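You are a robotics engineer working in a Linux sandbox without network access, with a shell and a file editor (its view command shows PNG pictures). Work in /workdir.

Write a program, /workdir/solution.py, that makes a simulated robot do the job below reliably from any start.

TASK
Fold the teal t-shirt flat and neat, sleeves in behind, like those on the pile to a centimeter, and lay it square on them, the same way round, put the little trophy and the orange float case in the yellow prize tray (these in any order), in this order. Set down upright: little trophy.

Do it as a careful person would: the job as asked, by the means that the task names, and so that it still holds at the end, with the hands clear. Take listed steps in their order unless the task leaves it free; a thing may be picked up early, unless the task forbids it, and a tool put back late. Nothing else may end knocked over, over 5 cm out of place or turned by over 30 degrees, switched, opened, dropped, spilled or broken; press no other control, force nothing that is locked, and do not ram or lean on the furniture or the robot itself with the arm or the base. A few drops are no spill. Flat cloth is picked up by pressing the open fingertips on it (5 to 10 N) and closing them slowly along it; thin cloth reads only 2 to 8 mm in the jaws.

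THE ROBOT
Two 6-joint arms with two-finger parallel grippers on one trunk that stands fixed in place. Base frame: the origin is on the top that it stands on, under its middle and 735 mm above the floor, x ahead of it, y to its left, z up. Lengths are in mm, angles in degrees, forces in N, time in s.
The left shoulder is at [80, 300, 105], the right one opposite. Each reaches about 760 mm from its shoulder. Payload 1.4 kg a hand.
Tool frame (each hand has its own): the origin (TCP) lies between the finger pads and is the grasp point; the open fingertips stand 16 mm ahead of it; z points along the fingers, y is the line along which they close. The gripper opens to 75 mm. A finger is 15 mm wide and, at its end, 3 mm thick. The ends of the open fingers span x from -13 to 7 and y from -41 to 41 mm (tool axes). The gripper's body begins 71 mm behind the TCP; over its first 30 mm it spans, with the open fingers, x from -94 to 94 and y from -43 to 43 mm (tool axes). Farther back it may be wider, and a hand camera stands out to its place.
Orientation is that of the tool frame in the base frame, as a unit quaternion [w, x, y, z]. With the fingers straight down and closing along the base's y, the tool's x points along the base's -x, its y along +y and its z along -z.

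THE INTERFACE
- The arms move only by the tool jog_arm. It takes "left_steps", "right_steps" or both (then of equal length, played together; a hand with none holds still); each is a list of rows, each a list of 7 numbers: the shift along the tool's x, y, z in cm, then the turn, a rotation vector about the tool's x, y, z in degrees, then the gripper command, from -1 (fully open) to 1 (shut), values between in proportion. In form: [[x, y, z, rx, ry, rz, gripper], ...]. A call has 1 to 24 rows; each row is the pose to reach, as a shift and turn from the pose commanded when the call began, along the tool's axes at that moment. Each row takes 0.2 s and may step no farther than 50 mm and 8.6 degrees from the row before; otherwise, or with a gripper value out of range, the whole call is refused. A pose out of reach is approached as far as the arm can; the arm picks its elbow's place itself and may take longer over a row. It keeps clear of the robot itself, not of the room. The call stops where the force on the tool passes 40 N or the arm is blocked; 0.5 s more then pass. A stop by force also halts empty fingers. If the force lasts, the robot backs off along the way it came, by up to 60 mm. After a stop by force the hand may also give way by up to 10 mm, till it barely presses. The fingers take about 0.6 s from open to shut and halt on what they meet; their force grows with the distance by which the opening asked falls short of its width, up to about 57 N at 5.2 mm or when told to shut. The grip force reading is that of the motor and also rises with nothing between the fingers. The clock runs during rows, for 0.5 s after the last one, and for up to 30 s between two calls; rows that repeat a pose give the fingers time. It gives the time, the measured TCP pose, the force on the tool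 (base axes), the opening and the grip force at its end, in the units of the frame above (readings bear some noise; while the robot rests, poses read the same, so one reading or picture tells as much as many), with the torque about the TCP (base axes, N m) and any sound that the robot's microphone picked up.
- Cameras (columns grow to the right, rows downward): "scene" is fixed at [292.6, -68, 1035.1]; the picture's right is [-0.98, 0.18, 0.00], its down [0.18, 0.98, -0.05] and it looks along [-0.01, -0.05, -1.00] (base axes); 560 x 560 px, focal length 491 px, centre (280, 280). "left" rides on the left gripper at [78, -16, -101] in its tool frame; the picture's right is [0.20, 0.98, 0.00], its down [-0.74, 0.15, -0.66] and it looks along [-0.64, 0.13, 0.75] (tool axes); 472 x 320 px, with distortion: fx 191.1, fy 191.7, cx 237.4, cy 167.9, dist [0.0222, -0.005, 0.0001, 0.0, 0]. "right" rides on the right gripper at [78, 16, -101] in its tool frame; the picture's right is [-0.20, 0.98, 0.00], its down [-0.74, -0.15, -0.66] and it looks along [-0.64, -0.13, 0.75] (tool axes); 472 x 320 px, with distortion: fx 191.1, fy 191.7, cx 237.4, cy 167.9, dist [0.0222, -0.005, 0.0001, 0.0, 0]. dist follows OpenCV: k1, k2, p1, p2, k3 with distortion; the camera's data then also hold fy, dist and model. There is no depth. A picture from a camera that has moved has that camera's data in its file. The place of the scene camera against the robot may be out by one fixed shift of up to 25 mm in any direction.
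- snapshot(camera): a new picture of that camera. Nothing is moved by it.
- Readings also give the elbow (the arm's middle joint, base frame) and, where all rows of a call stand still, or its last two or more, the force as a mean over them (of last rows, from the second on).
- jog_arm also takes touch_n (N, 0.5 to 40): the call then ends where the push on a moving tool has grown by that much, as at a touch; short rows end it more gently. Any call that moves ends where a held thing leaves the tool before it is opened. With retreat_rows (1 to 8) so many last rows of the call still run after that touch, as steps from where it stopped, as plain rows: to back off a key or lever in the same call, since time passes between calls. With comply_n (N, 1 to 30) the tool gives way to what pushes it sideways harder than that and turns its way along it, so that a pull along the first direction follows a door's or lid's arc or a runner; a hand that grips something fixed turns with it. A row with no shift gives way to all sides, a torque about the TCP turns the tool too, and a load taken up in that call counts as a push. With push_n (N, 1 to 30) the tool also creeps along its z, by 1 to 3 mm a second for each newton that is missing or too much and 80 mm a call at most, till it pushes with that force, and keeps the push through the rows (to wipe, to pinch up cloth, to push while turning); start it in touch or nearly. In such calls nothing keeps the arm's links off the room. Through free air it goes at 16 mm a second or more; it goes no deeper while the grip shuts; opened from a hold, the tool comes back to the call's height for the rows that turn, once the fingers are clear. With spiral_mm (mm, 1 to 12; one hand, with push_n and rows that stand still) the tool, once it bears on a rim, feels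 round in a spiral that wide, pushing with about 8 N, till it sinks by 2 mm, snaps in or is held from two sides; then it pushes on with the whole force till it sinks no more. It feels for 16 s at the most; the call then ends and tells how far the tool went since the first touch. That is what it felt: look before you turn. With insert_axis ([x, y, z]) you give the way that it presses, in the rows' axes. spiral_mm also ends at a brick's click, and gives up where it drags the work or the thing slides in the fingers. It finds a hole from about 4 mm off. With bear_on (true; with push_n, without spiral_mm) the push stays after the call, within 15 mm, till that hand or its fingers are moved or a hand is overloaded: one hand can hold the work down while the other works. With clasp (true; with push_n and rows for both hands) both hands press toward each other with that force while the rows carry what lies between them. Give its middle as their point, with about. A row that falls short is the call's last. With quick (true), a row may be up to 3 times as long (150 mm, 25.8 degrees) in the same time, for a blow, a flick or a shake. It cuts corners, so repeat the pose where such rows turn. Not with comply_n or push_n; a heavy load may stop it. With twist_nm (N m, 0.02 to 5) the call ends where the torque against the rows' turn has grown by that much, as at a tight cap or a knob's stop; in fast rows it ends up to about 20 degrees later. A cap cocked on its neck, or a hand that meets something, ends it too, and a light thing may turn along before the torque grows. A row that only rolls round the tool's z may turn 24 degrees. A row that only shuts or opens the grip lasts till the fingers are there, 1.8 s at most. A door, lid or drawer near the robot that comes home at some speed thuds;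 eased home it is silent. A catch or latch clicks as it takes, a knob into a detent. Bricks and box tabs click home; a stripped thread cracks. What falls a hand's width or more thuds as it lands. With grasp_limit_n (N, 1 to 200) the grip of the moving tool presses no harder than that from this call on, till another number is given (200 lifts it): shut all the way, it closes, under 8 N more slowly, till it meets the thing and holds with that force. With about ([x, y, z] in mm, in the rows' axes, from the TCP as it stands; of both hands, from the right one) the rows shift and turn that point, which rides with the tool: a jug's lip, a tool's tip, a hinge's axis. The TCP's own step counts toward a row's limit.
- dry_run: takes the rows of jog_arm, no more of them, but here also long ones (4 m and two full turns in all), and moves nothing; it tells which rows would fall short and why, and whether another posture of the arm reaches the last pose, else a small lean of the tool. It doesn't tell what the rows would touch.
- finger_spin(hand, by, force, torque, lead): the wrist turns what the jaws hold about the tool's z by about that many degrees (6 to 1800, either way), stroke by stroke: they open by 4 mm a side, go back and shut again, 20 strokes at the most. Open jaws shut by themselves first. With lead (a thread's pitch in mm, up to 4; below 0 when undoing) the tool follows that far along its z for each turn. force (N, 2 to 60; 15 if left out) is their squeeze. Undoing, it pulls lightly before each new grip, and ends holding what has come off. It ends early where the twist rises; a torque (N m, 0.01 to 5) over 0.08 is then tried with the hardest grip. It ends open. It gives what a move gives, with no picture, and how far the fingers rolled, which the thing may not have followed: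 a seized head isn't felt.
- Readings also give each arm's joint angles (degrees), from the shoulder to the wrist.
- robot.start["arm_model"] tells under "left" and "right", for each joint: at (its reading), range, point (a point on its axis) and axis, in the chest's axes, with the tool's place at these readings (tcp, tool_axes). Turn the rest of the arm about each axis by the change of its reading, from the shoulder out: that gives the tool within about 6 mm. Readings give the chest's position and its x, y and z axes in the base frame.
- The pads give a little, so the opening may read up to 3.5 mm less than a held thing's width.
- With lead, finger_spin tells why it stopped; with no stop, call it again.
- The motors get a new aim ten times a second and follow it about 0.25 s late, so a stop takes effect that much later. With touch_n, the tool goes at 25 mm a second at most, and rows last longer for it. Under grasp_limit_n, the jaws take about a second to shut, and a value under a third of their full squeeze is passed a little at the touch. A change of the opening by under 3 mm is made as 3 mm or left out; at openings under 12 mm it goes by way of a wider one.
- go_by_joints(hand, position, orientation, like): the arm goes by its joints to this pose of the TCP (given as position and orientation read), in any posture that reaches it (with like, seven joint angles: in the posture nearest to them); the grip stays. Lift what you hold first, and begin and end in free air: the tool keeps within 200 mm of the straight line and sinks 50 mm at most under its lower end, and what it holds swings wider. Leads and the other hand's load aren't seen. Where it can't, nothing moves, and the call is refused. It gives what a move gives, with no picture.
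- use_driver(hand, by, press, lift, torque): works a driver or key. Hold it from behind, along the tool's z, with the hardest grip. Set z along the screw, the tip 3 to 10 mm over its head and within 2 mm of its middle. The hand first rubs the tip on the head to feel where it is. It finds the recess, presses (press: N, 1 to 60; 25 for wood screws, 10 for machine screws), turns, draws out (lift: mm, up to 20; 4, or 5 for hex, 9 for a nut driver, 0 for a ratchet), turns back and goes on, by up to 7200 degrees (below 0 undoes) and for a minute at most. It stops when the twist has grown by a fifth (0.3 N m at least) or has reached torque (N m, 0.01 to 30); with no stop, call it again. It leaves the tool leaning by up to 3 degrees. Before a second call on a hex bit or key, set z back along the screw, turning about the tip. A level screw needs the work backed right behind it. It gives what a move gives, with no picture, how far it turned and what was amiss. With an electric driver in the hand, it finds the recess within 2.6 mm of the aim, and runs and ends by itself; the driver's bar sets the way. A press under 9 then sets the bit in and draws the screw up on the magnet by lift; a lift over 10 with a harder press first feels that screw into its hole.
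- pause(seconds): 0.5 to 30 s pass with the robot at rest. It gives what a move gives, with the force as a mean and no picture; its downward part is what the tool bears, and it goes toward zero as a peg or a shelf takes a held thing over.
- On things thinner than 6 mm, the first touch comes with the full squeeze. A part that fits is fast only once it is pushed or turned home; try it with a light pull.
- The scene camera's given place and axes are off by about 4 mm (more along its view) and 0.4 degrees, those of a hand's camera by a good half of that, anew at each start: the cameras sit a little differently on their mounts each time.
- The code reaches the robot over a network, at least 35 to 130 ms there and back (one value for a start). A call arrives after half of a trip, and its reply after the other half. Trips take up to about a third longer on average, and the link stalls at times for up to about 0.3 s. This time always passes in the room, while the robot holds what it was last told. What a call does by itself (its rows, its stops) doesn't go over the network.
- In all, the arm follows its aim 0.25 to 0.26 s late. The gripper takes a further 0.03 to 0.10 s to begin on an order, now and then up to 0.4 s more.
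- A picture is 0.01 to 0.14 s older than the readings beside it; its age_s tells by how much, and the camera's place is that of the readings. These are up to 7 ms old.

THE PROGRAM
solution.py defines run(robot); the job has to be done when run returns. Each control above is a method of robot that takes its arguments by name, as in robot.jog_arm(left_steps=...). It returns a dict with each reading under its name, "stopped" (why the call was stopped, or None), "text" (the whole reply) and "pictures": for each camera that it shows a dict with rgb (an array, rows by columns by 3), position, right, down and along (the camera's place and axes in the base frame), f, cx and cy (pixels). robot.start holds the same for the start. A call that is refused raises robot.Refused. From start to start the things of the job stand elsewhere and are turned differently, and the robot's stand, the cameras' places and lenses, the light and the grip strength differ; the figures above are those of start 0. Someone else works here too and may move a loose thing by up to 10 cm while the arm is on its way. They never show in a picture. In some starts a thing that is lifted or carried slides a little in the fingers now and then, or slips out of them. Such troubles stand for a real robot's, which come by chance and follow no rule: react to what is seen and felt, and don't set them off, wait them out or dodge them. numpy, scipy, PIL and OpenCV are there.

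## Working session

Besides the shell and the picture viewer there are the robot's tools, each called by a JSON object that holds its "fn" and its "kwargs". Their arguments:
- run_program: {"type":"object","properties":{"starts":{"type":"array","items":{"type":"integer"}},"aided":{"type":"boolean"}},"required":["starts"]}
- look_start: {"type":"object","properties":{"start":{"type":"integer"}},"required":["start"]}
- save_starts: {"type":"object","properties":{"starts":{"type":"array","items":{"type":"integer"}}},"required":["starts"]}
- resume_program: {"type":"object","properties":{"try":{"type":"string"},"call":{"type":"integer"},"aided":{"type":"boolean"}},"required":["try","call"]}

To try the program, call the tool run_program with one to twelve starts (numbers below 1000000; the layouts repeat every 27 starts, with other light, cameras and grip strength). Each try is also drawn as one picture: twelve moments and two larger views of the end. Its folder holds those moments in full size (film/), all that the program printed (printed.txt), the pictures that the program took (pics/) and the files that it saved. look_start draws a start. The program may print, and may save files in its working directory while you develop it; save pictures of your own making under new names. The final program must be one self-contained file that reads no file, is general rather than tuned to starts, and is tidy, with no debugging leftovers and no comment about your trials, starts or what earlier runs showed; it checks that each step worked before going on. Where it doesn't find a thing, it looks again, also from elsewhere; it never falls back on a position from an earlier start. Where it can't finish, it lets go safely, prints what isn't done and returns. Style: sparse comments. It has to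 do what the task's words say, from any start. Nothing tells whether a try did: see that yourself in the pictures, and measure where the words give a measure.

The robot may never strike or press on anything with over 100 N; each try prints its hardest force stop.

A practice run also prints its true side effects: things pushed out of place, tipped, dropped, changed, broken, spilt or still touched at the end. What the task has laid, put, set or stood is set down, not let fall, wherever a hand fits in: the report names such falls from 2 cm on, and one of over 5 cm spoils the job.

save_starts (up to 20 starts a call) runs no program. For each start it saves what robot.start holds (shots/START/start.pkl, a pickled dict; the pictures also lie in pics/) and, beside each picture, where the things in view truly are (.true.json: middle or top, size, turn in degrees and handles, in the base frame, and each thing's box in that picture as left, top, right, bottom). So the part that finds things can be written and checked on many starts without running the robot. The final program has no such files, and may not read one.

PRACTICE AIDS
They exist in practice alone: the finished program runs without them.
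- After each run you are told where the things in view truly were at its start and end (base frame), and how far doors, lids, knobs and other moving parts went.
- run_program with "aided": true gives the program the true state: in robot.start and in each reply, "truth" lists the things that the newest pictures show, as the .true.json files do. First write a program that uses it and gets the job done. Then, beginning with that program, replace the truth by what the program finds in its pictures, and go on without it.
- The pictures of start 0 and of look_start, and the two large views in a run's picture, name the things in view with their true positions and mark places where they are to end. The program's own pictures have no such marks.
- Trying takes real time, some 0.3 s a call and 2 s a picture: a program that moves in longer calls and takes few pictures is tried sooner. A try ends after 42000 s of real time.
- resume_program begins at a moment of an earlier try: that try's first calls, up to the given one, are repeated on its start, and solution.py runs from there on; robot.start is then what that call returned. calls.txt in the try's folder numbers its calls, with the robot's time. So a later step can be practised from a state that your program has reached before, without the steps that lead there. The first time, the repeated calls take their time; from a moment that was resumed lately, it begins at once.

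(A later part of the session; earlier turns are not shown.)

```bash
cd /workdir; cat dev/src/a_kin.py dev/src/b_view.py dev/src/c_bot.py
```

```text
import copy
from collections import namedtuple
from contextlib import suppress

import cv2
import numpy as np
from scipy.ndimage import map_coordinates
from scipy.optimize import least_squares
from scipy.spatial.transform import Rotation
from scipy.stats import theilslopes

X, Y, Z = np.eye(3)
FINGERS_DOWN = np.diag([-1.0, 1.0, -1.0])
TIP = np.array([0.0, 0.0, 16.0])
# Hulls in the tool frame: a shut finger, the gripper's body and its camera.
FINGER = np.array([(x, y, z) for xs, ys, z in (((-9, 9), (-3, 6), 19), ((-34, 16), (-2, 26), -50)) for x in xs for y in ys], float)
HAND = [np.array([(x, y, z) for x in xs for y in ys for z in zs], float)
        for xs, ys, zs in (((-48, 48), (-58, 58), (-175, -50)), ((40, 102), (-36, 36), (-135, -75)))]


class Trouble(Exception):
    """A step that could not be done."""


class Slip(Trouble):
    """What a hand held has left it."""


def rot(axis, deg):
    x, y, z = axis
    K = np.array([[0, -z, y], [z, 0, -x], [-y, x, 0]])
    a = np.radians(deg)
    return np.eye(3) + np.sin(a) * K + (1 - np.cos(a)) * K @ K


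def turn(vector):
    angle = np.linalg.norm(vector)
    return rot(vector / angle, angle) if angle > 1e-9 else np.eye(3)


def turn_vector(R):
    return np.degrees(Rotation.from_matrix(R).as_rotvec())


def tool_axes(heading, tilt=0.0, roll=0.0):
    """Fingers down, rolled about the vertical, then leaning by `tilt` toward `heading`."""
    return rot(Z, heading) @ rot(Y, -tilt) @ rot(Z, roll) @ FINGERS_DOWN


def from_quat(q):
    return Rotation.from_quat([q[1], q[2], q[3], q[0]]).as_matrix()


def to_quat(R):
    x, y, z, w = Rotation.from_matrix(R).as_quat()
    return [float(w), float(x), float(y), float(z)]


def bearing(v):
    return float(np.degrees(np.arctan2(v[1], v[0])))


def wrapped(deg, period=360.0):
    return (deg + period / 2) % period - period / 2


def with_z(xy, z):
    xy = np.asarray(xy, float)[..., :2]
    return np.concatenate([xy, np.broadcast_to(z, xy.shape[:-1])[..., None]], -1)


def placed(pose, uv):
    """Points of a flat thing's own frame in the base frame; pose is (x, y, yaw)."""
    return np.asarray(uv, float) @ rot(Z, pose[2])[:2, :2].T + pose[:2]


def local(pose, xy):
    return (np.asarray(xy, float)[..., :2] - pose[:2]) @ rot(Z, pose[2])[:2, :2]


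class Arm:
    """One arm's kinematics, and how far its true hand and camera lie from their readings."""

    JOINTS = [0, 1, 3, 4, 5, 6]
    STIFFNESS = np.array([80, 80, 80, 20, 15, 15])
    MASSES = [1.47, 0.98, 0.47, 0.4, 0.7]
    # Spread of the errors: joint offsets, sag per N m, the arm's stand, the camera's mount.
    SPREAD = np.r_[1, 1, 1.2, 3, 3, 3, 0.01, 0.08, 0.1, 0.25, 0.25, 0.3, [2.5] * 3, [0.35] * 3, [2.0] * 3, [0.25] * 3]
    USUAL = np.r_[[0] * 7, 0.03, 0.03, 0.4, 0.5, [0] * 13]

    def __init__(self, start, name):
        model, chest = start['arm_model'][name], np.array(start['chest position'])
        self.name = name
        self.side = 1 if name == 'left' else -1
        self.at = np.array(model['at'])[self.JOINTS]
        self.range = np.array(model['range'])[self.JOINTS]
        self.points = np.array(model['point'])[self.JOINTS] + chest
        axes = np.array(model['axis'])[self.JOINTS]
        self.axes = axes / np.linalg.norm(axes, axis=1)[:, None]
        self.tcp = np.array(model['tcp']) + chest
        self.R = Rotation.from_matrix(np.array(model['tool_axes']).T).as_matrix()
        self.base = self.points[0, :2]
        self.errors = self.USUAL.copy()

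    def distance(self, point):
        return np.linalg.norm(point[:2] - self.base)

    def forward(self, q):
        R, t = np.eye(3), np.zeros(3)
        points, axes = [], []
        for p, a, d in zip(self.points, self.axes, q - self.at):
            points.append(R @ p + t)
            axes.append(R @ a)
            Q = rot(a, d)
            t = R @ (p - Q @ p) + t
            R = R @ Q
        return R @ self.tcp + t, R @ self.R, np.array(points), np.array(axes)

    def inverse(self, p, R, q=None, margin=0.0):
        """Joint angles for a TCP pose, and whether they reach it."""
        if q is None:
            heading = bearing(p[:2] - self.base)
            roll = wrapped(bearing(R[:2, 1]) - 90 - heading)
            q = np.array([heading * self.axes[0, 2], 45, 75, 50, 90, np.clip(roll * self.side, -110, 110)])
        for _ in range(50):
            pc, Rc, points, axes = self.forward(q)
            miss = np.r_[p - pc, 3.5 * turn_vector(R @ Rc.T)]
            if np.linalg.norm(miss) < 0.1:
                return q, True
            J = np.vstack([np.radians(np.cross(axes, pc - points).T), 3.5 * axes.T])
            step = J.T @ np.linalg.solve(J @ J.T + 0.02 * np.eye(6), miss)
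            step *= min(1, 20 / np.abs(step).max())
            moved = np.clip(q + step, self.range[:, 0] + margin, self.range[:, 1] - margin)
            if np.abs(moved - q).max() < 0.003:
                break
            q = moved
        return q, False

    def error_basis(self, q, point):
        """How each error shifts (mm) and turns (degrees) a point that rides on the tool."""
        tcp, R, points, axes = self.forward(q)
        centres = np.array([(points[1] + points[2]) / 2, (points[2] + points[3]) / 2, points[4], points[5],
                            tcp - R @ [35, 0, 95]])
        weights = np.outer(self.MASSES, [0, 0, -9.81e-3])
        torque = np.array([np.cross(centres[k:] - points[j], weights[k:]).sum(0) @ axes[j]
                           for j, k in enumerate([0, 0, 1, 2, 3, 4])])
        J = np.vstack([np.radians(np.cross(axes, point - points).T), axes.T])
        stand = np.eye(6)
        stand[:3, 3:] = np.radians(np.cross(np.eye(3), point - points[0]).T)
        return np.hstack([J, J * torque, stand, np.kron(np.eye(2), R)])

    def tool_error(self, q, tcp):
        return self.error_basis(q, tcp)[:, :18] @ self.errors[:18]

    def command_for(self, tip, R, q=None, margin=2.0, press=0.0):
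        """The pose to ask for, and its joint angles, so that the fingertips truly get to (tip, R) and press down there."""
        true = tip - R @ TIP
        q, _ = self.inverse(true, R, q)
        e = self.tool_error(q, true)
        p, Rc = true - e[:3], turn(-e[3:]) @ R
        q, reached = self.inverse(p, Rc, q, margin)
        if reached and press:
            _, _, points, axes = self.forward(q)
            q = q - np.degrees(press * np.cross(axes, tip - points)[:, 2] / 1000 / self.STIFFNESS)
            q = np.clip(q, self.range[:, 0] + 0.5, self.range[:, 1] - 0.5)
            p, Rc, _, _ = self.forward(q)
        return (p, Rc, q) if reached else None

    def reaches(self, tip, R, margin=4.0, bend=52.0):
        """A nearly straight elbow follows badly, so it has to keep some bend."""
        asked = self.command_for(np.asarray(tip, float), R, margin=margin)
        return asked is not None and asked[2][2] >= bend

    def cramped(self, tip, R):
        """Whether the hand or its camera would come too near the arm's own foot."""
        return self.distance(tip + R @ [100, -16 * self.side, -117]) < 74 or self.distance(tip - 120 * R[:, 2]) < 115


# Half of the open shirt's outline: (along from the neck, across from the middle).
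HALF = np.array([(0, 0), (-1.5, 21), (-6.5, 40), (-16.5, 53.7), (-5.3, 65), (25, 140.6), (54, 198.5),
                 (87.3, 252.3), (97.5, 260.2), (187.3, 204.3), (169.5, 166.8), (436, 166.5)])
OUTLINE = np.vstack([HALF, HALF[:0:-1] * [1, -1]])
PLATE_HOLES = np.array([(40, 210), (80, 210), (40, 250), (80, 250)], float)
CLOTH_Z = 2.0


class View:
    """A picture with its camera."""

    def __init__(self, pic):
        self.rgb = pic['rgb']
        self.pos = np.array(pic['position'], float)
        self.R = Rotation.from_matrix(np.array([pic['right'], pic['down'], pic['along']]).T).as_matrix()
        self.f = np.array([pic['f'], pic.get('fy', pic['f'])])
        self.c = np.array([pic['cx'], pic['cy']]) - 0.5
        self.k = pic['dist'][:2] if 'dist' in pic else (0.0, 0.0)
        f = self.rgb.astype(np.float32)
        self.light = f.max(-1)
        self.teal = (np.minimum(f[..., 1], 1.1 * f[..., 2]) - f[..., 0]) / (self.light + 12)
        self.free = np.ones(self.light.shape, np.float32)

    def moved(self, d):
        view = copy.copy(self)
        view.pos = self.pos + d[:3]
        view.R = turn(d[3:]) @ self.R
        return view

    def project(self, points):
        Q = (np.asarray(points, float) - self.pos) @ self.R
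        xy = Q[..., :2] / np.maximum(Q[..., 2:], 1e-3)
        r2 = np.minimum((xy ** 2).sum(-1, keepdims=True), 4)
        return self.c + self.f * xy * (1 + self.k[0] * r2 + self.k[1] * r2 ** 2)

    def rays(self, uv):
        xy = xd = (np.asarray(uv, float) - self.c) / self.f
        for _ in range(4):
            r2 = (xy ** 2).sum(-1, keepdims=True)
            xy = xd / (1 + self.k[0] * r2 + self.k[1] * r2 ** 2)
        return np.concatenate([xy, np.ones_like(xy[..., :1])], -1) @ self.R.T

    def ground(self, uv, z):
        d = self.rays(uv)
        return self.pos + d * ((z - self.pos[2]) / np.minimum(d[..., 2], -1e-3))[..., None]

    def sees(self, uv):
        h, w = self.light.shape
        inside = (uv[..., 0] > 2) & (uv[..., 0] < w - 3) & (uv[..., 1] > 2) & (uv[..., 1] < h - 3)
        return inside & (self.sample(self.free, uv) > 0.5)

    def hide(self, corners):
        cv2.fillConvexPoly(self.free, cv2.convexHull(np.round(self.project(corners)).astype(np.int32)), 0)

    def sample(self, img, uv):
        return map_coordinates(img, [uv[..., 1], uv[..., 0]], order=1, mode='nearest')

    def top_view(self, img, xs, ys, z, pose=np.zeros(3)):
        grid = np.stack(np.meshgrid(xs, ys, indexing='ij'), -1)
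        uv = self.project(with_z(placed(pose, grid), z)).astype(np.float32)
        return cv2.remap(img, uv[..., 0], uv[..., 1], cv2.INTER_LINEAR), self.sees(uv)


def edge_points(poly, step, skip=3.0):
    """Points along a polygon, and their outward normals."""
    following = np.roll(poly, -1, 0)
    way = np.sign(np.sum(poly[:, 0] * following[:, 1] - poly[:, 1] * following[:, 0]))
    points, normals = [], []
    for a, b in zip(poly, following):
        length = np.linalg.norm(b - a)
        if length > 2 * skip + 1:
            d = (b - a) / length
            for s in np.linspace(skip, length - skip, max(2, int(length / step))):
                points.append(a + s * d)
                normals.append(way * np.array([d[1], -d[0]]))
    return np.array(points), np.array(normals)


def outline_at(pose, poly, step):
    points, normals = edge_points(poly, step)
    return placed(pose, points), placed(np.r_[0, 0, pose[2]], normals)


def find_edges(view, points, normals, z, reach):
    """Pixels where cloth gives way to bare table, searched along the normals."""
    s = np.linspace(-reach, reach, int(4 * reach) + 1)
    uv = view.project(with_z(points[:, None] + s[:, None] * normals[:, None], np.reshape(z, (-1, 1))))
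    teal, light = view.sample(view.teal, uv), view.sample(view.light, uv)
    ok = view.sees(uv).all(1)
    found = np.zeros((len(points), 2))
    for i in np.flatnonzero(ok):
        t = teal[i]
        lo, hi = np.percentile(t, [10, 90])
        level = (hi + lo) / 2
        steps = np.flatnonzero((t[:-1] >= level) & (t[1:] < level))
        ok[i] = hi > 0.22 and hi - lo > 0.2 and len(steps) > 0
        if ok[i]:
            k = steps[np.argmin(np.abs(s[steps]))]
            ok[i] = np.median(light[i, k + 1:]) > 0.62 * np.median(light[i, :k + 1])
            found[i] = uv[i, k] + (uv[i, k + 1] - uv[i, k]) * (t[k] - level) / (t[k] - t[k + 1])
    return found, ok


def find_holes(view):
    """The bolt holes of the arms' base plates: their true places and their pixels."""
    ring = cv2.circle(np.zeros((15, 15), np.uint8), (7, 7), 7, 1, 1)
    xs, ys = np.arange(-10, 131.0), np.arange(-300, 301.0)
    top, free = view.top_view(view.rgb.mean(-1).astype(np.float32), xs, ys, 0)
    log_top = np.log(top + 10)
    spot = cv2.GaussianBlur(log_top, (0, 0), 1.5) - cv2.dilate(cv2.GaussianBlur(log_top, (0, 0), 1.0), ring)
    spot[cv2.erode(top, np.ones((13, 13))) == 0] = 0
    vote = cv2.dilate(np.where(spot > 0.08, np.minimum(spot, 0.2), -0.1 * free), np.ones((5, 5)))
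    holes = np.vstack([PLATE_HOLES, PLATE_HOLES * [1, -1]])
    cells = (holes - [xs[0], ys[0]]).astype(int)
    score = sum(vote[i - 36:i + 37, j - 36:j + 37] for i, j in cells) - 0.003 * np.hypot(*np.mgrid[-36:37, -36:37])
    true, seen = [], []
    for hole, (i, j) in zip(holes, cells + np.unravel_index(np.argmax(score), score.shape) - 36):
        if score.max() > 0.25 and vote[i, j] > 0.08:
            i, j = np.add([i - 3, j - 3], np.unravel_index(np.argmax(spot[i - 3:i + 4, j - 3:j + 4]), (7, 7)))
            patch = log_top[i - 5:i + 6, j - 5:j + 6]
            w = np.maximum(patch - (np.median(patch) + patch.max()) / 2, 0)
            true.append(hole)
            seen.append(view.project(np.array([w.sum(1) @ xs[i - 5:i + 6], w.sum(0) @ ys[j - 5:j + 6], 0]) / w.sum()))
    return np.reshape(true, (-1, 2)), np.reshape(seen, (-1, 2))


def match_outline(views, poly, z, yaws, xs, ys):
    """The pose, to a few millimetres, at which a teal outline fits the pictures best."""
    res = xs[1] - xs[0]
    vote = np.zeros((len(xs), len(ys)), np.float32)
    for view in views:
        teal, seen = view.top_view(view.teal, xs, ys, z)
        light, _ = view.top_view(view.light, xs, ys, z)
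        vote += np.where(teal > 0.25, 1.0, np.where(light > 70, -1.0, 0.0)) * seen
    half = int(np.linalg.norm(poly, axis=1).max() / res) + 5
    vote = np.pad(vote, half)
    best = -np.inf, None
    for yaw in yaws:
        corners = placed(np.array([0, 0, yaw]), poly) / res + half
        mask = cv2.fillPoly(np.zeros((2 * half + 1,) * 2, np.uint8), [np.round(corners[:, ::-1]).astype(np.int32)], 1)
        rim = cv2.dilate(mask, np.ones((7, 7))) - mask
        score = cv2.matchTemplate(vote, mask.astype(np.float32) - rim, cv2.TM_CCORR) / mask.sum()
        i, j = np.unravel_index(np.argmax(score), score.shape)
        if score[i, j] > best[0]:
            best = score[i, j], np.array([xs[i], ys[j], yaw])
    return best


def calibrate_scene(view):
    """The scene camera's error and the open shirt's pose, from the plates' holes and the shirt's outline."""
    holes, hole_px = find_holes(view)
    score, pose = match_outline([view], OUTLINE, CLOTH_Z, range(-40, 41, 2), np.arange(0, 800, 4.0), np.arange(-520, 480, 4.0))
    if score < 0.5:
        raise Trouble('the open t-shirt was not found')
    x = np.r_[np.zeros(6), pose]
    for reach in (14, 7, 6):
        found, ok = find_edges(view.moved(x[:6]), *outline_at(x[6:], OUTLINE, 8), CLOTH_Z, reach)

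        def misfit(x):
            moved = view.moved(x[:6])
            points, normals = outline_at(x[6:], OUTLINE, 8)
            edge = ((moved.ground(found[ok], CLOTH_Z)[:, :2] - points[ok]) * normals[ok]).sum(1)
            return np.r_[edge / 1.5, (moved.ground(hole_px, 0)[:, :2] - holes).ravel() / 0.5, x[:3] / 14, x[3:6] / 0.35]

        x = least_squares(misfit, x, loss='soft_l1').x
    return x[:6], x[6:]


def edge_misfit(view, found, points, normals, z):
    """Pixels between found edge points and the edge as it should appear."""
    a = view.project(with_z(points, z))
    along = view.project(with_z(points + normals[:, ::-1] * [1, -1], z)) - a
    along /= np.linalg.norm(along, axis=1)[:, None] + 1e-9
    return (found - a)[:, 0] * along[:, 1] - (found - a)[:, 1] * along[:, 0]


def calibrate_arm(arm, shots, shirt):
    """Fits the arm's errors to its camera's pictures (view, joint angles) of the open shirt."""
    points, normals = outline_at(shirt, OUTLINE, 7)
    # Each picture may also be off by itself, as the joints stick and slip.
    own = np.r_[[0.8] * 3, [0.15] * 3]
    spread = np.r_[arm.SPREAD, np.tile(own, len(shots))]
    bases = [np.hstack([arm.error_basis(q, view.pos), np.kron(np.eye(len(shots))[i], np.eye(6))])
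             for i, (view, q) in enumerate(shots)]
    usual = np.r_[arm.USUAL, np.zeros(6 * len(shots))]
    x = usual.copy()
    for reach in (32, 32, 24, 16, 10, 6, 5):
        edges = [find_edges(view.moved(A @ x), points, normals, CLOTH_Z, reach) for (view, _), A in zip(shots, bases)]
        for _ in range(4):
            H, g, fitting = np.diag(spread ** -2.0), (usual - x) / spread ** 2, 0
            for (view, _), A, (found, ok) in zip(shots, bases, edges):
                miss = np.array([edge_misfit(view.moved(A @ x + d), found[ok], points[ok], normals[ok], CLOTH_Z)
                                 for d in np.vstack([np.zeros(6), 0.01 * np.eye(6)])])
                J = (miss[1:] - miss[0]).T / 0.01 @ A
                weight = 1.5 / (1 + (miss[0] * 6 / reach) ** 2)
                H += J.T @ (weight[:, None] * J)
                g -= J.T @ (weight * miss[0])
                fitting += np.sum(np.abs(miss[0]) < 1)
            x += np.linalg.solve(H, g)
    arm.errors = x[:len(arm.SPREAD)]
    return fitting


def edge_offsets(views, points, normals, z, reach):
    """How far the cloth's edge lies outside each point; NaN where it isn't seen.

    A thick edge has two heights: its outline is the lower one from outside and the upper one from above the cloth."""
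    total, weight = np.zeros((2, len(points)))
    for view in views:
        slant = ((view.pos[:2] - points) * normals).sum(1) / view.pos[2]
        height = np.where(slant > 0, np.min(z), np.max(z))
        found, ok = find_edges(view, points, normals, height, reach)
        trust = ok / (1 + (view.pos[2] / view.f[0]) ** 2 + (slant * (3 + 0.3 * np.ptp(z))) ** 2)
        total += trust * np.where(ok, ((view.ground(found, height)[:, :2] - points) * normals).sum(1), 0)
        weight += trust
    return total / np.where(weight > 0, weight, np.nan)


def fit_pose(views, pose, points, normals, z, reaches=(20, 12, 6, 5)):
    """The pose at which edge points of a thing's own frame fit the pictures, and the share of them that do."""
    pose = np.array(pose, float)
    J = np.c_[normals, np.radians(points[:, 0] * normals[:, 1] - points[:, 1] * normals[:, 0])]
    for reach in reaches:
        at, out = placed(pose, points), placed(np.r_[0, 0, pose[2]], normals)
        off = edge_offsets(views, at, out, z, reach)
        seen = np.isfinite(off)
        d = least_squares(lambda d: np.r_[J[seen] @ d - off[seen], 0.02 * d], np.zeros(3), loss='soft_l1').x
        pose = np.r_[placed(pose, d[:2]), pose[2] + d[2]]
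    return pose, np.mean(np.abs(np.nan_to_num(off, nan=99) - J @ d) < 2.5)


def side_line(views, pose, us, v, z, reach=24):
    """The v of a lengthwise edge at each u, near the given v."""
    points = placed(pose, np.c_[us, np.full(len(us), v)])
    normals = np.tile(placed(np.r_[0, 0, pose[2]], [0, np.sign(v)]), (len(us), 1))
    return v + np.sign(v) * edge_offsets(views, points, normals, z, reach)


def end_line(views, pose, u, vs, way, z, reach=24):
    """The u of a crosswise edge at each v, near the given u; `way` is the side of the bare table."""
    points = placed(pose, np.c_[np.full(len(vs), u), vs])
    normals = np.tile(placed(np.r_[0, 0, pose[2]], [way, 0]), (len(vs), 1))
    return u + way * edge_offsets(views, points, normals, z, reach)


class Aim(namedtuple('Aim', 'tip R gap press')):
    """Where the fingertips are to be, the tool's axes, the opening and the downward push."""

    def but(self, **changes):
        return self._replace(**changes)

    def shifted(self, by, **changes):
        return self._replace(tip=self.tip + by, **changes)

    def toward(self, other, share):
        tip, gap, press = (a + (b - a) * share for a, b in zip((self.tip, self.gap, self.press), (other.tip, other.gap, other.press)))
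        return Aim(tip, turn(turn_vector(other.R @ self.R.T) * share) @ self.R, gap, press)

    def rows_to(self, other, step, angle):
        return max(1, int(np.ceil(max(np.linalg.norm(other.tip - self.tip) / step, np.linalg.norm(turn_vector(other.R @ self.R.T)) / angle))))


def tilted(arm, tip, R, deg):
    outward = with_z(tip[:2] - arm.base, 0)
    return rot(np.cross(outward / np.linalg.norm(outward), Z), deg) @ R


def within_reach(arm, tip, R, margin=3.0):
    """The axes R, leaning outward as little as it takes to reach `tip`."""
    if arm.reaches(tip, R, margin):
        return R
    for high in range(6, 67, 6):
        if arm.reaches(tip, tilted(arm, tip, R, high), margin):
            low = high - 6
            for _ in range(4):
                middle = (low + high) / 2
                low, high = (low, middle) if arm.reaches(tip, tilted(arm, tip, R, middle), margin) else (middle, high)
            return tilted(arm, tip, R, high)
    raise Trouble(f'the {arm.name} hand cannot reach {np.round(tip)}')


def upright(arm, tip, closing=None, roll=0.0, tilt=0.0):
    """The most upright axes that reach `tip`; `closing` is the bearing along which the fingers close."""
    heading = bearing(tip[:2] - arm.base)
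    if closing is not None:
        roll = wrapped(closing - 90 - heading, 180)
    return within_reach(arm, tip, tool_axes(heading, tilt, roll), 4.0)


def leaning(arm, tip, closing, least=0):
    """Axes that close level along a bearing and lean outward no more than it takes to reach `tip`."""
    heading = bearing(tip[:2] - arm.base)
    heading += wrapped(closing - 90 - heading, 180)
    for tilt in range(least, 55, 2):
        if arm.reaches(tip, tool_axes(heading, tilt)):
            return tool_axes(heading, tilt)
    return upright(arm, tip)


def step_row(arm, asked, aim):
    (p0, R0, _), (p, R, _) = arm.asked, asked
    return [*(R0.T @ (p - p0) / 10).tolist(), *turn_vector(R0.T @ R).tolist(), float(np.clip(1 - aim.gap / 37.5, -1, 1))]


class Bot:
    """The robot, moved by where its fingertips truly are to go."""

    def __init__(self, robot):
        self.robot = robot
        self.read = robot.start
        self.left, self.right = Arm(robot.start, 'left'), Arm(robot.start, 'right')
        self.arms = self.left, self.right
        self.scene_error = np.zeros(6)
        for arm in self.arms:
            self.adopt(arm, 75.0)

    def joints(self, arm):
        return np.array(self.read[arm.name + '_joint angles'])[Arm.JOINTS]

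    def opening(self, arm):
        return self.read[arm.name + '_finger_gap']

    def reading(self, arm):
        return np.array(self.read[arm.name + '_position']), from_quat(self.read[arm.name + '_orientation'])

    def where(self, arm):
        p, R = self.reading(arm)
        e = arm.tool_error(self.joints(arm), p)
        R = turn(e[3:]) @ R
        return p + e[:3] + R @ TIP, R

    def adopt(self, arm, gap):
        arm.asked = (*self.reading(arm), self.joints(arm))
        arm.aim, arm.trim = Aim(*self.where(arm), gap, 0.0), np.zeros(3)

    def travel(self, arm, tip, R):
        """A move through free air; it also sets the commanded pose anew."""
        tip = np.asarray(tip, float)
        R = within_reach(arm, tip, R)
        asked = arm.command_for(tip, R)
        like = np.zeros(7)
        like[Arm.JOINTS] = asked[2]
        try:
            self.read = self.robot.go_by_joints(hand=arm.name, position=asked[0].tolist(), orientation=to_quat(asked[1]), like=like.tolist())
        except self.robot.Refused:
            arm.trim = np.zeros(3)
            return self.move({arm: [Aim(tip, R, arm.aim.gap, 0.0)]})
        arm.asked, arm.aim, arm.trim = asked, Aim(tip, R, arm.aim.gap, 0.0), np.zeros(3)
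        self.check([arm])

    def plan(self, arm, asked, last, aim, count, pace):
        """Rows from one aim to the next; None where they would be too long."""
        rows = []
        for k in range(1, count + 1):
            row = last.toward(aim, k / count)
            tip, before = row.tip + arm.trim, asked
            asked = arm.command_for(tip, within_reach(arm, tip, row.R), asked[2], 1.0, row.press)
            if asked is None:
                raise Trouble(f'the {arm.name} hand cannot reach {np.round(tip)}')
            if np.linalg.norm(asked[0] - before[0]) > 49 * pace or np.linalg.norm(turn_vector(asked[1] @ before[1].T)) > 8.3 * pace:
                return None
            rows.append((asked, row))
        return rows

    def move(self, ways, step=40.0, **options):
        """Takes one arm or both through their lists of aims, in step."""
        plans = {arm: [(arm.asked, arm.aim)] for arm in ways}
        pace = 3 if options.get('quick') else 1
        for aims in zip(*ways.values()):
            least = max(plans[arm][-1][1].rows_to(aim, step * pace, 7.5 * pace) for arm, aim in zip(ways, aims))
            for count in range(least, least + 12):
                legs = [self.plan(arm, *plans[arm][-1], aim, count, pace) for arm, aim in zip(ways, aims)]
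                if all(legs):
                    break
            else:
                raise Trouble('no smooth way was found for a move')
            for arm, leg in zip(ways, legs):
                plans[arm] += leg
        count = min(len(plan) for plan in plans.values())
        for part in np.array_split(np.arange(1, count), -(-(count - 1) // 24)):
            for arm, plan in plans.items():
                options[arm.name + '_steps'] = [step_row(arm, *plan[k]) for k in part]
            self.read = self.robot.jog_arm(**options)
            for arm, plan in plans.items():
                arm.asked, arm.aim = plan[part[-1]]
            self.check(plans)

    def can_follow(self, arm, aims):
        """Asks the robot, without moving it, whether the arm could go through these aims."""
        asked, rows = arm.asked, []
        for aim in aims[::-1][::len(aims) // 24 + 1][::-1]:
            asked = arm.command_for(aim.tip + arm.trim, aim.R, asked[2], 1.0)
            if asked is None:
                return False
            rows.append(step_row(arm, asked, aim))
        return 'short' not in self.robot.dry_run(**{arm.name + '_steps': rows})['text']

    def check(self, arms):
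        if self.read['stopped'] or 'out of reach' in self.read['text']:
            for arm in arms:
                self.adopt(arm, arm.aim.gap)
            why = self.read['stopped'] or 'out of reach'
            raise (Slip if 'left the tool' in why else Trouble)('a move was cut short: ' + why)

    def trim(self, arms):
        """Takes up the sideways lag of the joints for the coming moves, and tells how large it was."""
        worst = 0.0
        for arm in arms:
            miss = with_z(self.where(arm)[0] - arm.aim.tip, 0)
            arm.trim = arm.trim - 0.8 * miss
            worst = max(worst, np.linalg.norm(miss))
        return worst

    def park(self, *arms):
        for arm in arms:
            self.travel(arm, [185, 485 * arm.side, 205], tool_axes(55 * arm.side, 30))

    def snapshot(self, camera):
        return View(self.robot.snapshot(camera=camera)['pictures'][camera])

    def hide_fingers(self, view, arm, tcp, R):
        for side in (1, -1):
            view.hide((FINGER + [0, self.opening(arm) / 2, 0]) * [1, side, 1] @ R.T + tcp)

    def scene(self):
        view = self.snapshot('scene').moved(self.scene_error)
        for arm in self.arms:
            tcp, R, joints, _ = arm.forward(self.joints(arm))
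            for point in np.vstack([np.linspace(joints[k], joints[k + 1], 12) for k in (1, 2, 3, 4)]):
                radius = 48 * view.f[0] / (view.pos[2] - point[2])
                cv2.circle(view.free, np.round(view.project(point)).astype(int).tolist(), int(radius), 0, -1)
            tip, R = self.where(arm)
            for part in HAND:
                view.hide((part - TIP) @ R.T + tip)
            self.hide_fingers(view, arm, tip - R @ TIP, R)
        return view

    def raw_look(self, arm):
        view = self.snapshot(arm.name)
        view.free[235:] = 0
        self.hide_fingers(view, arm, *self.reading(arm))
        return view

    def look(self, arm):
        view = self.raw_look(arm)
        return view.moved(arm.error_basis(self.joints(arm), view.pos) @ arm.errors)


def calibration_shots(bot, arm, shirt):
    shots = []
    for u, v, z, tilt, roll in [(170, 190, 95, 0, 0), (150, 150, 75, 0, -50), (130, 60, 70, 0, 0), (110, 0, 60, 0, 60),
                                (130, -40, 60, 10, -50), (200, 80, 120, 15, 0), (270, 20, 50, 20, -30),
                                (260, 110, 50, 0, 40), (330, 130, 70, 30, 0), (230, 170, 95, 5, -20)]:
        tip = with_z(placed(shirt, [u, v * arm.side]), z)
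        R = upright(arm, tip, roll=roll * arm.side, tilt=tilt)
        if R[2, 2] < -0.75:
            bot.travel(arm, tip, R)
            shots.append((bot.raw_look(arm), bot.joints(arm)))
    bot.park(arm)
    return shots


def calibrate(bot):
    """Learns the errors of the cameras and arms from the open shirt, and gives its pose."""
    bot.park(*bot.arms)
    for _ in range(3):
        bot.scene_error = np.zeros(6)
        bot.scene_error, shirt = calibrate_scene(bot.scene())
        shots = [calibration_shots(bot, arm, shirt) for arm in bot.arms]
        again, share = fit_pose([bot.scene()], shirt, *edge_points(OUTLINE, 6), CLOTH_Z)
        log('cal again', again - shirt, share)  #D
        if FAKE: again, share = shirt, 1  #D
        if share > 0.5 and np.abs(again - shirt).max() < 3:
            if min(calibrate_arm(arm, own, shirt) for arm, own in zip(bot.arms, shots)) >= 120:
                return shirt
    raise Trouble("the hands' cameras saw too little of the open t-shirt")
```

```bash
cd /workdir; cat dev/src/d_find.py
```

```text
TRAY, TROPHY, CASE = 'yellow prize tray', 'little trophy', 'orange float case'
SIZES = {TRAY: (100, 130, 28), TROPHY: (34, 34, 52), CASE: (50, 34, 22)}
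LEAST_FIT = {TRAY: 0.45, TROPHY: 0.15, CASE: 0.45}
TRAY_FLOOR = 4.0


def unit(deg):
    return rot(Z, deg)[:2, 0]


def block(length, width, low, high):
    return np.array([(a * length / 2, b * width / 2, z) for a in (1, -1) for b in (1, -1) for z in (low, high)], float)


def cone(*rings):
    return np.array([[*(r * unit(deg)), z] for r, z in rings for deg in range(0, 360, 30)])


# Convex parts, each with its colour; later ones hide earlier ones.
SHAPES = {TRAY: [('yellow', np.vstack([block(100, 118, 2, 28), block(88, 130, 2, 28)]))],
          TROPHY: [('black', block(34, 34, 0, 10)), ('gold', cone((7, 11), (3, 27))), ('gold', cone((7, 27), (12, 36), (14.5, 52)))],
          CASE: [('orange', block(50, 34, 0, 22)), ('white', block(42, 26, 22, 22))]}
# In the tray the trophy mirrors the yellow, all but the top of its base.
IN_TRAY = {TROPHY: [('grey', block(30, 30, 12, 12))] + [('any', part) for _, part in SHAPES[TROPHY][1:]], CASE: SHAPES[CASE]}


def ramp(x, low, high):
    return np.clip((x - low) / (high - low), 0, 1)


def colour_votes(view, near):
    """For each colour, how much each pixel speaks for it (up to 1) or against it (down to -1)."""
    around = view.project(with_z([near[:2] + r * unit(deg) for r in (30, 50, 80, 110) for deg in range(0, 360, 10)], 0))
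    seen = view.sees(around)
    shade = view.light / np.percentile(view.sample(view.light, around[seen]) if seen.sum() > 9 else view.light, 60)
    r, g, b = np.moveaxis(view.rgb / (view.light[..., None] + 10), -1, 0)
    warm, red, dark = ramp(r - b, 0.28, 0.5), ramp(r - g, 0.14, 0.28), ramp(shade, 0.75, 0.45)
    bright = ramp(shade, 1.0, 1.15)
    votes = dict(yellow=2 * warm * ramp(r - g, 0.32, 0.22) - 1 + np.maximum(dark, red) * (1 - warm * ramp(r - g, 0.32, 0.22)),
                 orange=2 * red * ramp(shade, 0.45, 0.7) * ramp(r - g, 0.65, 0.5) - 1,
                 white=(1 - np.maximum(red, warm)) * (0.3 + 0.7 * bright - 1.3 * dark) - 0.5 * np.maximum(red, warm),
                 black=2 * dark * (1 - warm * ramp(view.light, 25, 60)) - 1,
                 gold=1.5 * np.maximum(warm, ramp(shade, 1.15, 1.35)) - 1 + 0.7 * dark * (1 - warm),
                 grey=2 * ramp(r - b, 0.48, 0.32) - 1, any=0.0)
    return {colour: (vote * view.free).astype(np.float32) for colour, vote in votes.items()}


def fit_score(looks, parts, pose, floor, halo=0.0):
    """How well the pictures agree with the parts at a pose; with `halo`, like colours all round count against it."""
    total = weight = 0.0
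    for view, votes in looks:
        corners = [view.project(np.c_[placed(pose, part[:, :2]), part[:, 2] + floor]) for _, part in parts]
        low = np.clip(np.vstack(corners).min(0) - 6, 0, view.light.shape[::-1]).astype(int)
        high = np.clip(np.vstack(corners).max(0) + 7, 0, view.light.shape[::-1]).astype(int)
        if np.any(high - low < 4):
            continue
        window = np.s_[low[1]:high[1], low[0]:high[0]]
        labels = np.zeros((high - low)[::-1], np.uint8)
        for k, uv in enumerate(corners):
            cv2.fillConvexPoly(labels, cv2.convexHull(np.round((uv - low) * 16).astype(np.int32)), k + 1, shift=4)
        scale = (np.linalg.norm(view.pos - with_z(pose, 0)) / view.f[0]) if halo else view.pos[2] / view.f[0]
        total += scale * sum(votes[colour][window][labels == k + 1].sum() for k, (colour, _) in enumerate(parts))
        if halo:
            rim = (cv2.dilate(labels, np.ones((9, 9))) > 0) & (cv2.dilate(labels, np.ones((3, 3))) == 0)
            total -= scale * halo * np.maximum(votes[parts[0][0]][window][rim], 0).sum()
            telling = np.isin(labels, [k + 1 for k, (colour, _) in enumerate(parts) if colour != 'any'])
            weight += scale * max(view.free[window][telling].sum(), 0.4 * telling.sum())
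    return total / max(weight, 1) if halo else total


def climb(score, pose, steps):
    best = score(pose)
    for step in steps:
        for _ in range(12):
            tried = [pose + step * way for way in np.vstack([np.eye(3), -np.eye(3)]) * [1, 1, 2]]
            values = [score(other) for other in tried]
            if max(values) <= best:
                break
            best, pose = max(values), tried[np.argmax(values)]
    return best, pose


def locate(views, name, near, span, floor=0.0, parts=None):
    """The pose of a thing within `span` of a place, and how well it fits, up to 1."""
    parts = parts or SHAPES[name]
    looks = [(view, colour_votes(view, near)) for view in views]
    xs, ys = (at + np.arange(-span - 60, span + 61, 2.0) for at in near[:2])
    colour, size = parts[0][0], min(SIZES[name][:2])
    tops = [view.top_view(votes[colour], xs, ys, floor + parts[0][1][:, 2].mean()) for view, votes in looks]
    hits = sum(np.maximum(top, 0) * seen for top, seen in tops)
    spots = (cv2.GaussianBlur(hits, (0, 0), size / 6) - cv2.GaussianBlur(hits, (0, 0), size / 2.5))[30:-30, 30:-30]
    peaks = np.argwhere((spots == cv2.dilate(spots, np.ones((13, 13)))) & (spots > 0.25 * spots.max()))
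    found = [(-1.0, np.array(near, float))]

    def score(pose):
        return fit_score(looks, parts, pose, floor)

    steps = size / 3 * np.arange(-1.5, 2)
    for i, j in sorted(peaks + 30, key=lambda peak: -spots[tuple(peak - 30)])[:6]:
        starts = [np.array([xs[i] + dx, ys[j] + dy, yaw]) for dx in steps for dy in steps for yaw in range(0, 180, 30)]
        rough = max((climb(score, pose, [size / 8]) for pose in sorted(starts, key=score)[-6:]), key=lambda fit: fit[0])
        pose = climb(score, rough[1], [2, 1, 0.5])[1]
        found.append((fit_score(looks, parts, pose, floor, halo=1.0), pose))
    fit, pose = max(found, key=lambda fit: fit[0])
    return pose, fit


def search(bot, name, scene, tray=None):
    """Finds a thing outside the tray in the scene picture, or else with the right hand's camera from several places."""
    view = scene
    for tip in ([330, -330, 170], [300, -150, 170], [280, -450, 170], [400, -420, 130], None):
        for arm in bot.arms:
            view.hide(block(140, 190, 0, 110) + [60, 270 * arm.side, 0])
        if tray is not None:
            view.hide(np.c_[placed(tray, block(90, 120, 0, 0)[:, :2]), [TRAY_FLOOR, 28] * 4])
        pose, fit = locate([view], name, np.array([400, -330, 0.0]), 300)
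        log('search', name, pose, round(fit, 2), 'true', truth_of(name))  #D
        if FAKE: pose, fit = truth_of(name), 1  #D
        if fit > LEAST_FIT[name] or tip is None:
            break
        bot.travel(bot.right, tip, tool_axes(bearing(tip[:2] - bot.right.base), 15))
        view = bot.look(bot.right)
    if view is not scene:
        bot.park(bot.right)
    return pose if fit > LEAST_FIT[name] else None


def in_tray(views, tray):
    """The poses of the things that stand in the tray; the first picture is a close one."""
    found = {}
    poses = [np.r_[placed(tray, [u, v]), yaw] for u in range(-27, 28, 9) for v in range(-45, 46, 9) for yaw in range(0, 180, 30)]
    for name, count, least in ((CASE, 2, 0.35), (TROPHY, 1, 0.15)):
        looks = [(view, colour_votes(view, tray)) for view in views[:count]]

        def score(pose):
            return fit_score(looks, IN_TRAY[name], pose, TRAY_FLOOR, halo=0.3)

        fit, pose = max((climb(score, pose, [4, 2, 1]) for pose in sorted(poses, key=score)[-4:]), key=lambda fit: fit[0])
        log('in tray', name, local(tray, pose), round(fit, 2), 'true', local(tray, truth_of(name)))  #D
        if fit > least and np.all(np.abs(local(tray, pose)) < np.array(SIZES[TRAY][:2]) / 2 - 14):
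            found[name] = pose
            for _, part in SHAPES[name]:
                views[0].hide(np.c_[placed(pose, part[:, :2]), part[:, 2] + TRAY_FLOOR])
    return found


def look_into_tray(bot, tray):
    arm = bot.right
    heading = bearing(tray[:2] - arm.base)
    tip = with_z(arm.base + max(arm.distance(tray) + 10, 200) * unit(heading), 100)
    bot.travel(arm, tip, tool_axes(heading))
    bot.move({arm: [arm.aim.but(gap=72)] * 2})
    view = bot.look(arm)
    keep(view, 'r_into')  #D
    bot.park(arm)
    seen, fit = locate([view], TRAY, tray, 40)
    return in_tray([view, bot.scene()], seen if fit > LEAST_FIT[TRAY] else tray)


def survey(bot, tray_filled=False):
    """The poses of the tray and its two things, and the names of those that stand in it."""
    scene = bot.scene()
    keep(scene, 'S_survey')  #D
    tray = search(bot, TRAY, scene)
    inside = look_into_tray(bot, tray) if tray_filled and tray is not None else {}
    found = {name: inside[name] if name in inside else search(bot, name, scene, tray) for name in (TROPHY, CASE)}
    return {name: pose for name, pose in {TRAY: tray, **found}.items() if pose is not None}, set(inside)


def clearance(points, boxes):
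    """The least gap between the points and the upright boxes (pose, size); below zero where they overlap."""
    gaps = [np.inf]
    for pose, size in boxes:
        beyond = np.abs(local(pose, points)) - np.array(size[:2]) / 2
        if np.shape(points)[-1] == 3:
            beyond = np.c_[beyond, points[:, 2] - size[2]]
        gaps.append((np.linalg.norm(np.maximum(beyond, 0), axis=-1) + np.minimum(beyond.max(-1), 0)).min())
    return min(gaps)


# The outline of a t-shirt of the pile, with its collar toward -u.
PACKET = np.array([(-99.5, 0), (-101, 20), (-105, 35), (-110, 50), (-99, 62), (-90, 89), (-78, 92.5), (90, 91), (108, 76), (112.5, 20)])
PACKET = np.vstack([PACKET, PACKET[:0:-1] * [1, -1]])
PILE_SIZE = np.array([224.0, 186.0, 42.0])


# Where the fingertips go over a folded t-shirt, and which way the camera looks: for its edges, and for its print.
EDGE_LOOKS, PRINT_LOOKS = ((30, -45, 90), (-70, 0, 0), (30, 45, -90)), ((38, 10, -75), (38, 2, 75))


def packet_views(bot, pose, top, looks=EDGE_LOOKS):
    """Pictures from above a folded t-shirt whose top is that high."""
    arm, views = bot.left, []
    for u, v, heading in looks:
        tip = with_z(placed(pose, [u, v]), max(top + 80, 115))
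        outward = bearing(tip[:2] - arm.base)
        bot.travel(arm, tip, tool_axes(outward, 0, np.clip(wrapped(pose[2] + heading - outward), -100, 100)))
        if arm.aim.gap < 70:
            bot.move({arm: [arm.aim.but(gap=72)] * 2})
        views.append(bot.look(arm))
        keep(views[-1], 'l_packet')  #D
    bot.park(arm)
    return views


def spot_packet(views, guess, z, span, turned):
    grid = np.arange(-span, span + 1, 4.0)
    return match_outline(views, PACKET, z, guess[2] + np.arange(-turned, turned + 1, 3), guess[0] + grid, guess[1] + grid)


def fit_pile(bot, pile):
    """The pose of the pile's top t-shirt from close by; None if it isn't near there."""
    for _ in range(3):
        views = packet_views(bot, pile, PILE_SIZE[2])
        if FAKE: return true_pile()  #D
        rough = spot_packet(views, pile, 27, 112, 30)[1]
        seen, share = fit_pose(views, rough, *edge_points(PACKET, 5), (8, 27), (24, 14, 10))
        log('pile', seen, share, 'true', true_pile())  #D
        moved, pile = np.linalg.norm(seen[:2] - pile[:2]), seen
        if share > 0.45 and moved < 30:
            return pile
    return None


def find_pile(bot, shirt):
    views = []
    for tip in ([230, 350, 175], [330, 440, 150], [350, 290, 150], [200, 440, 175]):
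        bot.travel(bot.left, tip, tool_axes(bearing(tip[:2] - bot.left.base), 10))
        views.append(bot.look(bot.left))
        keep(views[-1], 'l_first')  #D
        for part in (OUTLINE[:, 0] < 190, np.abs(OUTLINE[:, 1]) < 170):
            views[-1].hide(with_z(placed(shirt, OUTLINE[part]), CLOTH_Z))
        score, pile = spot_packet(views, np.array([400, 400, 0]), 27, 300, 36)
        log('pile?', pile, score / len(views))  #D
        if FAKE: return true_pile()  #D
        pile = fit_pile(bot, pile) if len(views) > 1 and score > 0.8 else None
        if pile is not None:
            return pile
    raise Trouble('the pile of t-shirts was not found')


def slope(at, edge):
    seen = np.isfinite(edge)
    return theilslopes(edge[seen], at[seen])[0]


def measure_packet(views, pose, z):
    """The pose of the box round a folded t-shirt, and its length and width; NaN for a length that isn't seen."""
    us, vs = np.arange(-75, 96, 5.0), np.arange(-70, 71, 4.0)
    for reach in (24, 18):
        left, right = (side_line(views, pose, us, v, z, reach) for v in (95, -95))
        fold, collar = end_line(views, pose, 112, vs, 1, z, reach), end_line(views, pose, -104, vs, -1, z, reach)
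        if min(np.isfinite(edge).sum() for edge in (left, right, collar)) < 8:
            raise Trouble('the edges of the folded t-shirt were not seen')
        low = np.array([np.nanpercentile(collar, 3), np.nanpercentile(right, 15)])
        size = np.array([np.nanpercentile(fold, 85) if np.isfinite(fold).sum() > 7 else np.nan, np.nanpercentile(left, 85)]) - low
        pose = np.r_[placed(pose, low + np.where(np.isnan(size), PILE_SIZE[:2], size) / 2),
                     pose[2] + np.degrees(slope(us, left) + slope(us, right)) / 2]
    return pose, size


def find_print(views, near, z):
    """The middle of the yellow print, in space, and the bearing across it; None if it isn't wholly seen."""
    xs, ys = (at + np.arange(-110, 111, 1.5) for at in near[:2])
    H, g, slants = np.diag([0, 0, 0.1]), 0.1 * z * Z, []
    for view in views:
        warm, seen = view.top_view((view.rgb[..., 0] - view.rgb[..., 2].astype(np.float32)) / (view.light + 10), xs, ys, z)
        teal, _ = view.top_view(view.teal, xs, ys, z)
        count, labels, stats, _ = cv2.connectedComponentsWithStats((warm > 0.15).astype(np.uint8))
        blobs = [labels == k for k in range(1, count) if 600 < stats[k, cv2.CC_STAT_AREA] < 1900]
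        for blob in sorted(blobs, key=lambda blob: -warm[blob].sum()):
            inner, outer = (cv2.dilate(blob.astype(np.uint8), np.ones((k, k))) > 0 for k in (5, 9))
            if seen[inner].all() and warm[blob].mean() > 0.3 and np.mean(teal[outer & ~inner] > 0.15) > 0.7:
                i, j = np.nonzero(blob)
                (a, b), (_, c) = np.cov(xs[i], ys[j])
                slants.append(near[2] + wrapped(np.degrees(np.arctan2(2 * b, a - c)) / 2 - 90 - near[2], 180))
                ray = np.array([xs[i].mean(), ys[j].mean(), z]) - view.pos
                across = np.eye(3) - np.outer(ray, ray) / (ray @ ray)
                H, g = H + across, g + across @ view.pos
                log('blob', blob.sum(), round(warm[blob].mean(), 2), round(np.mean(teal[outer & ~inner] > 0.15), 2))  #D
                break
    log('print', np.array(slants), np.linalg.solve(H, g) if slants else None)  #D
    return np.r_[np.linalg.solve(H, g)[:2], np.mean(slants)] if slants else None
```

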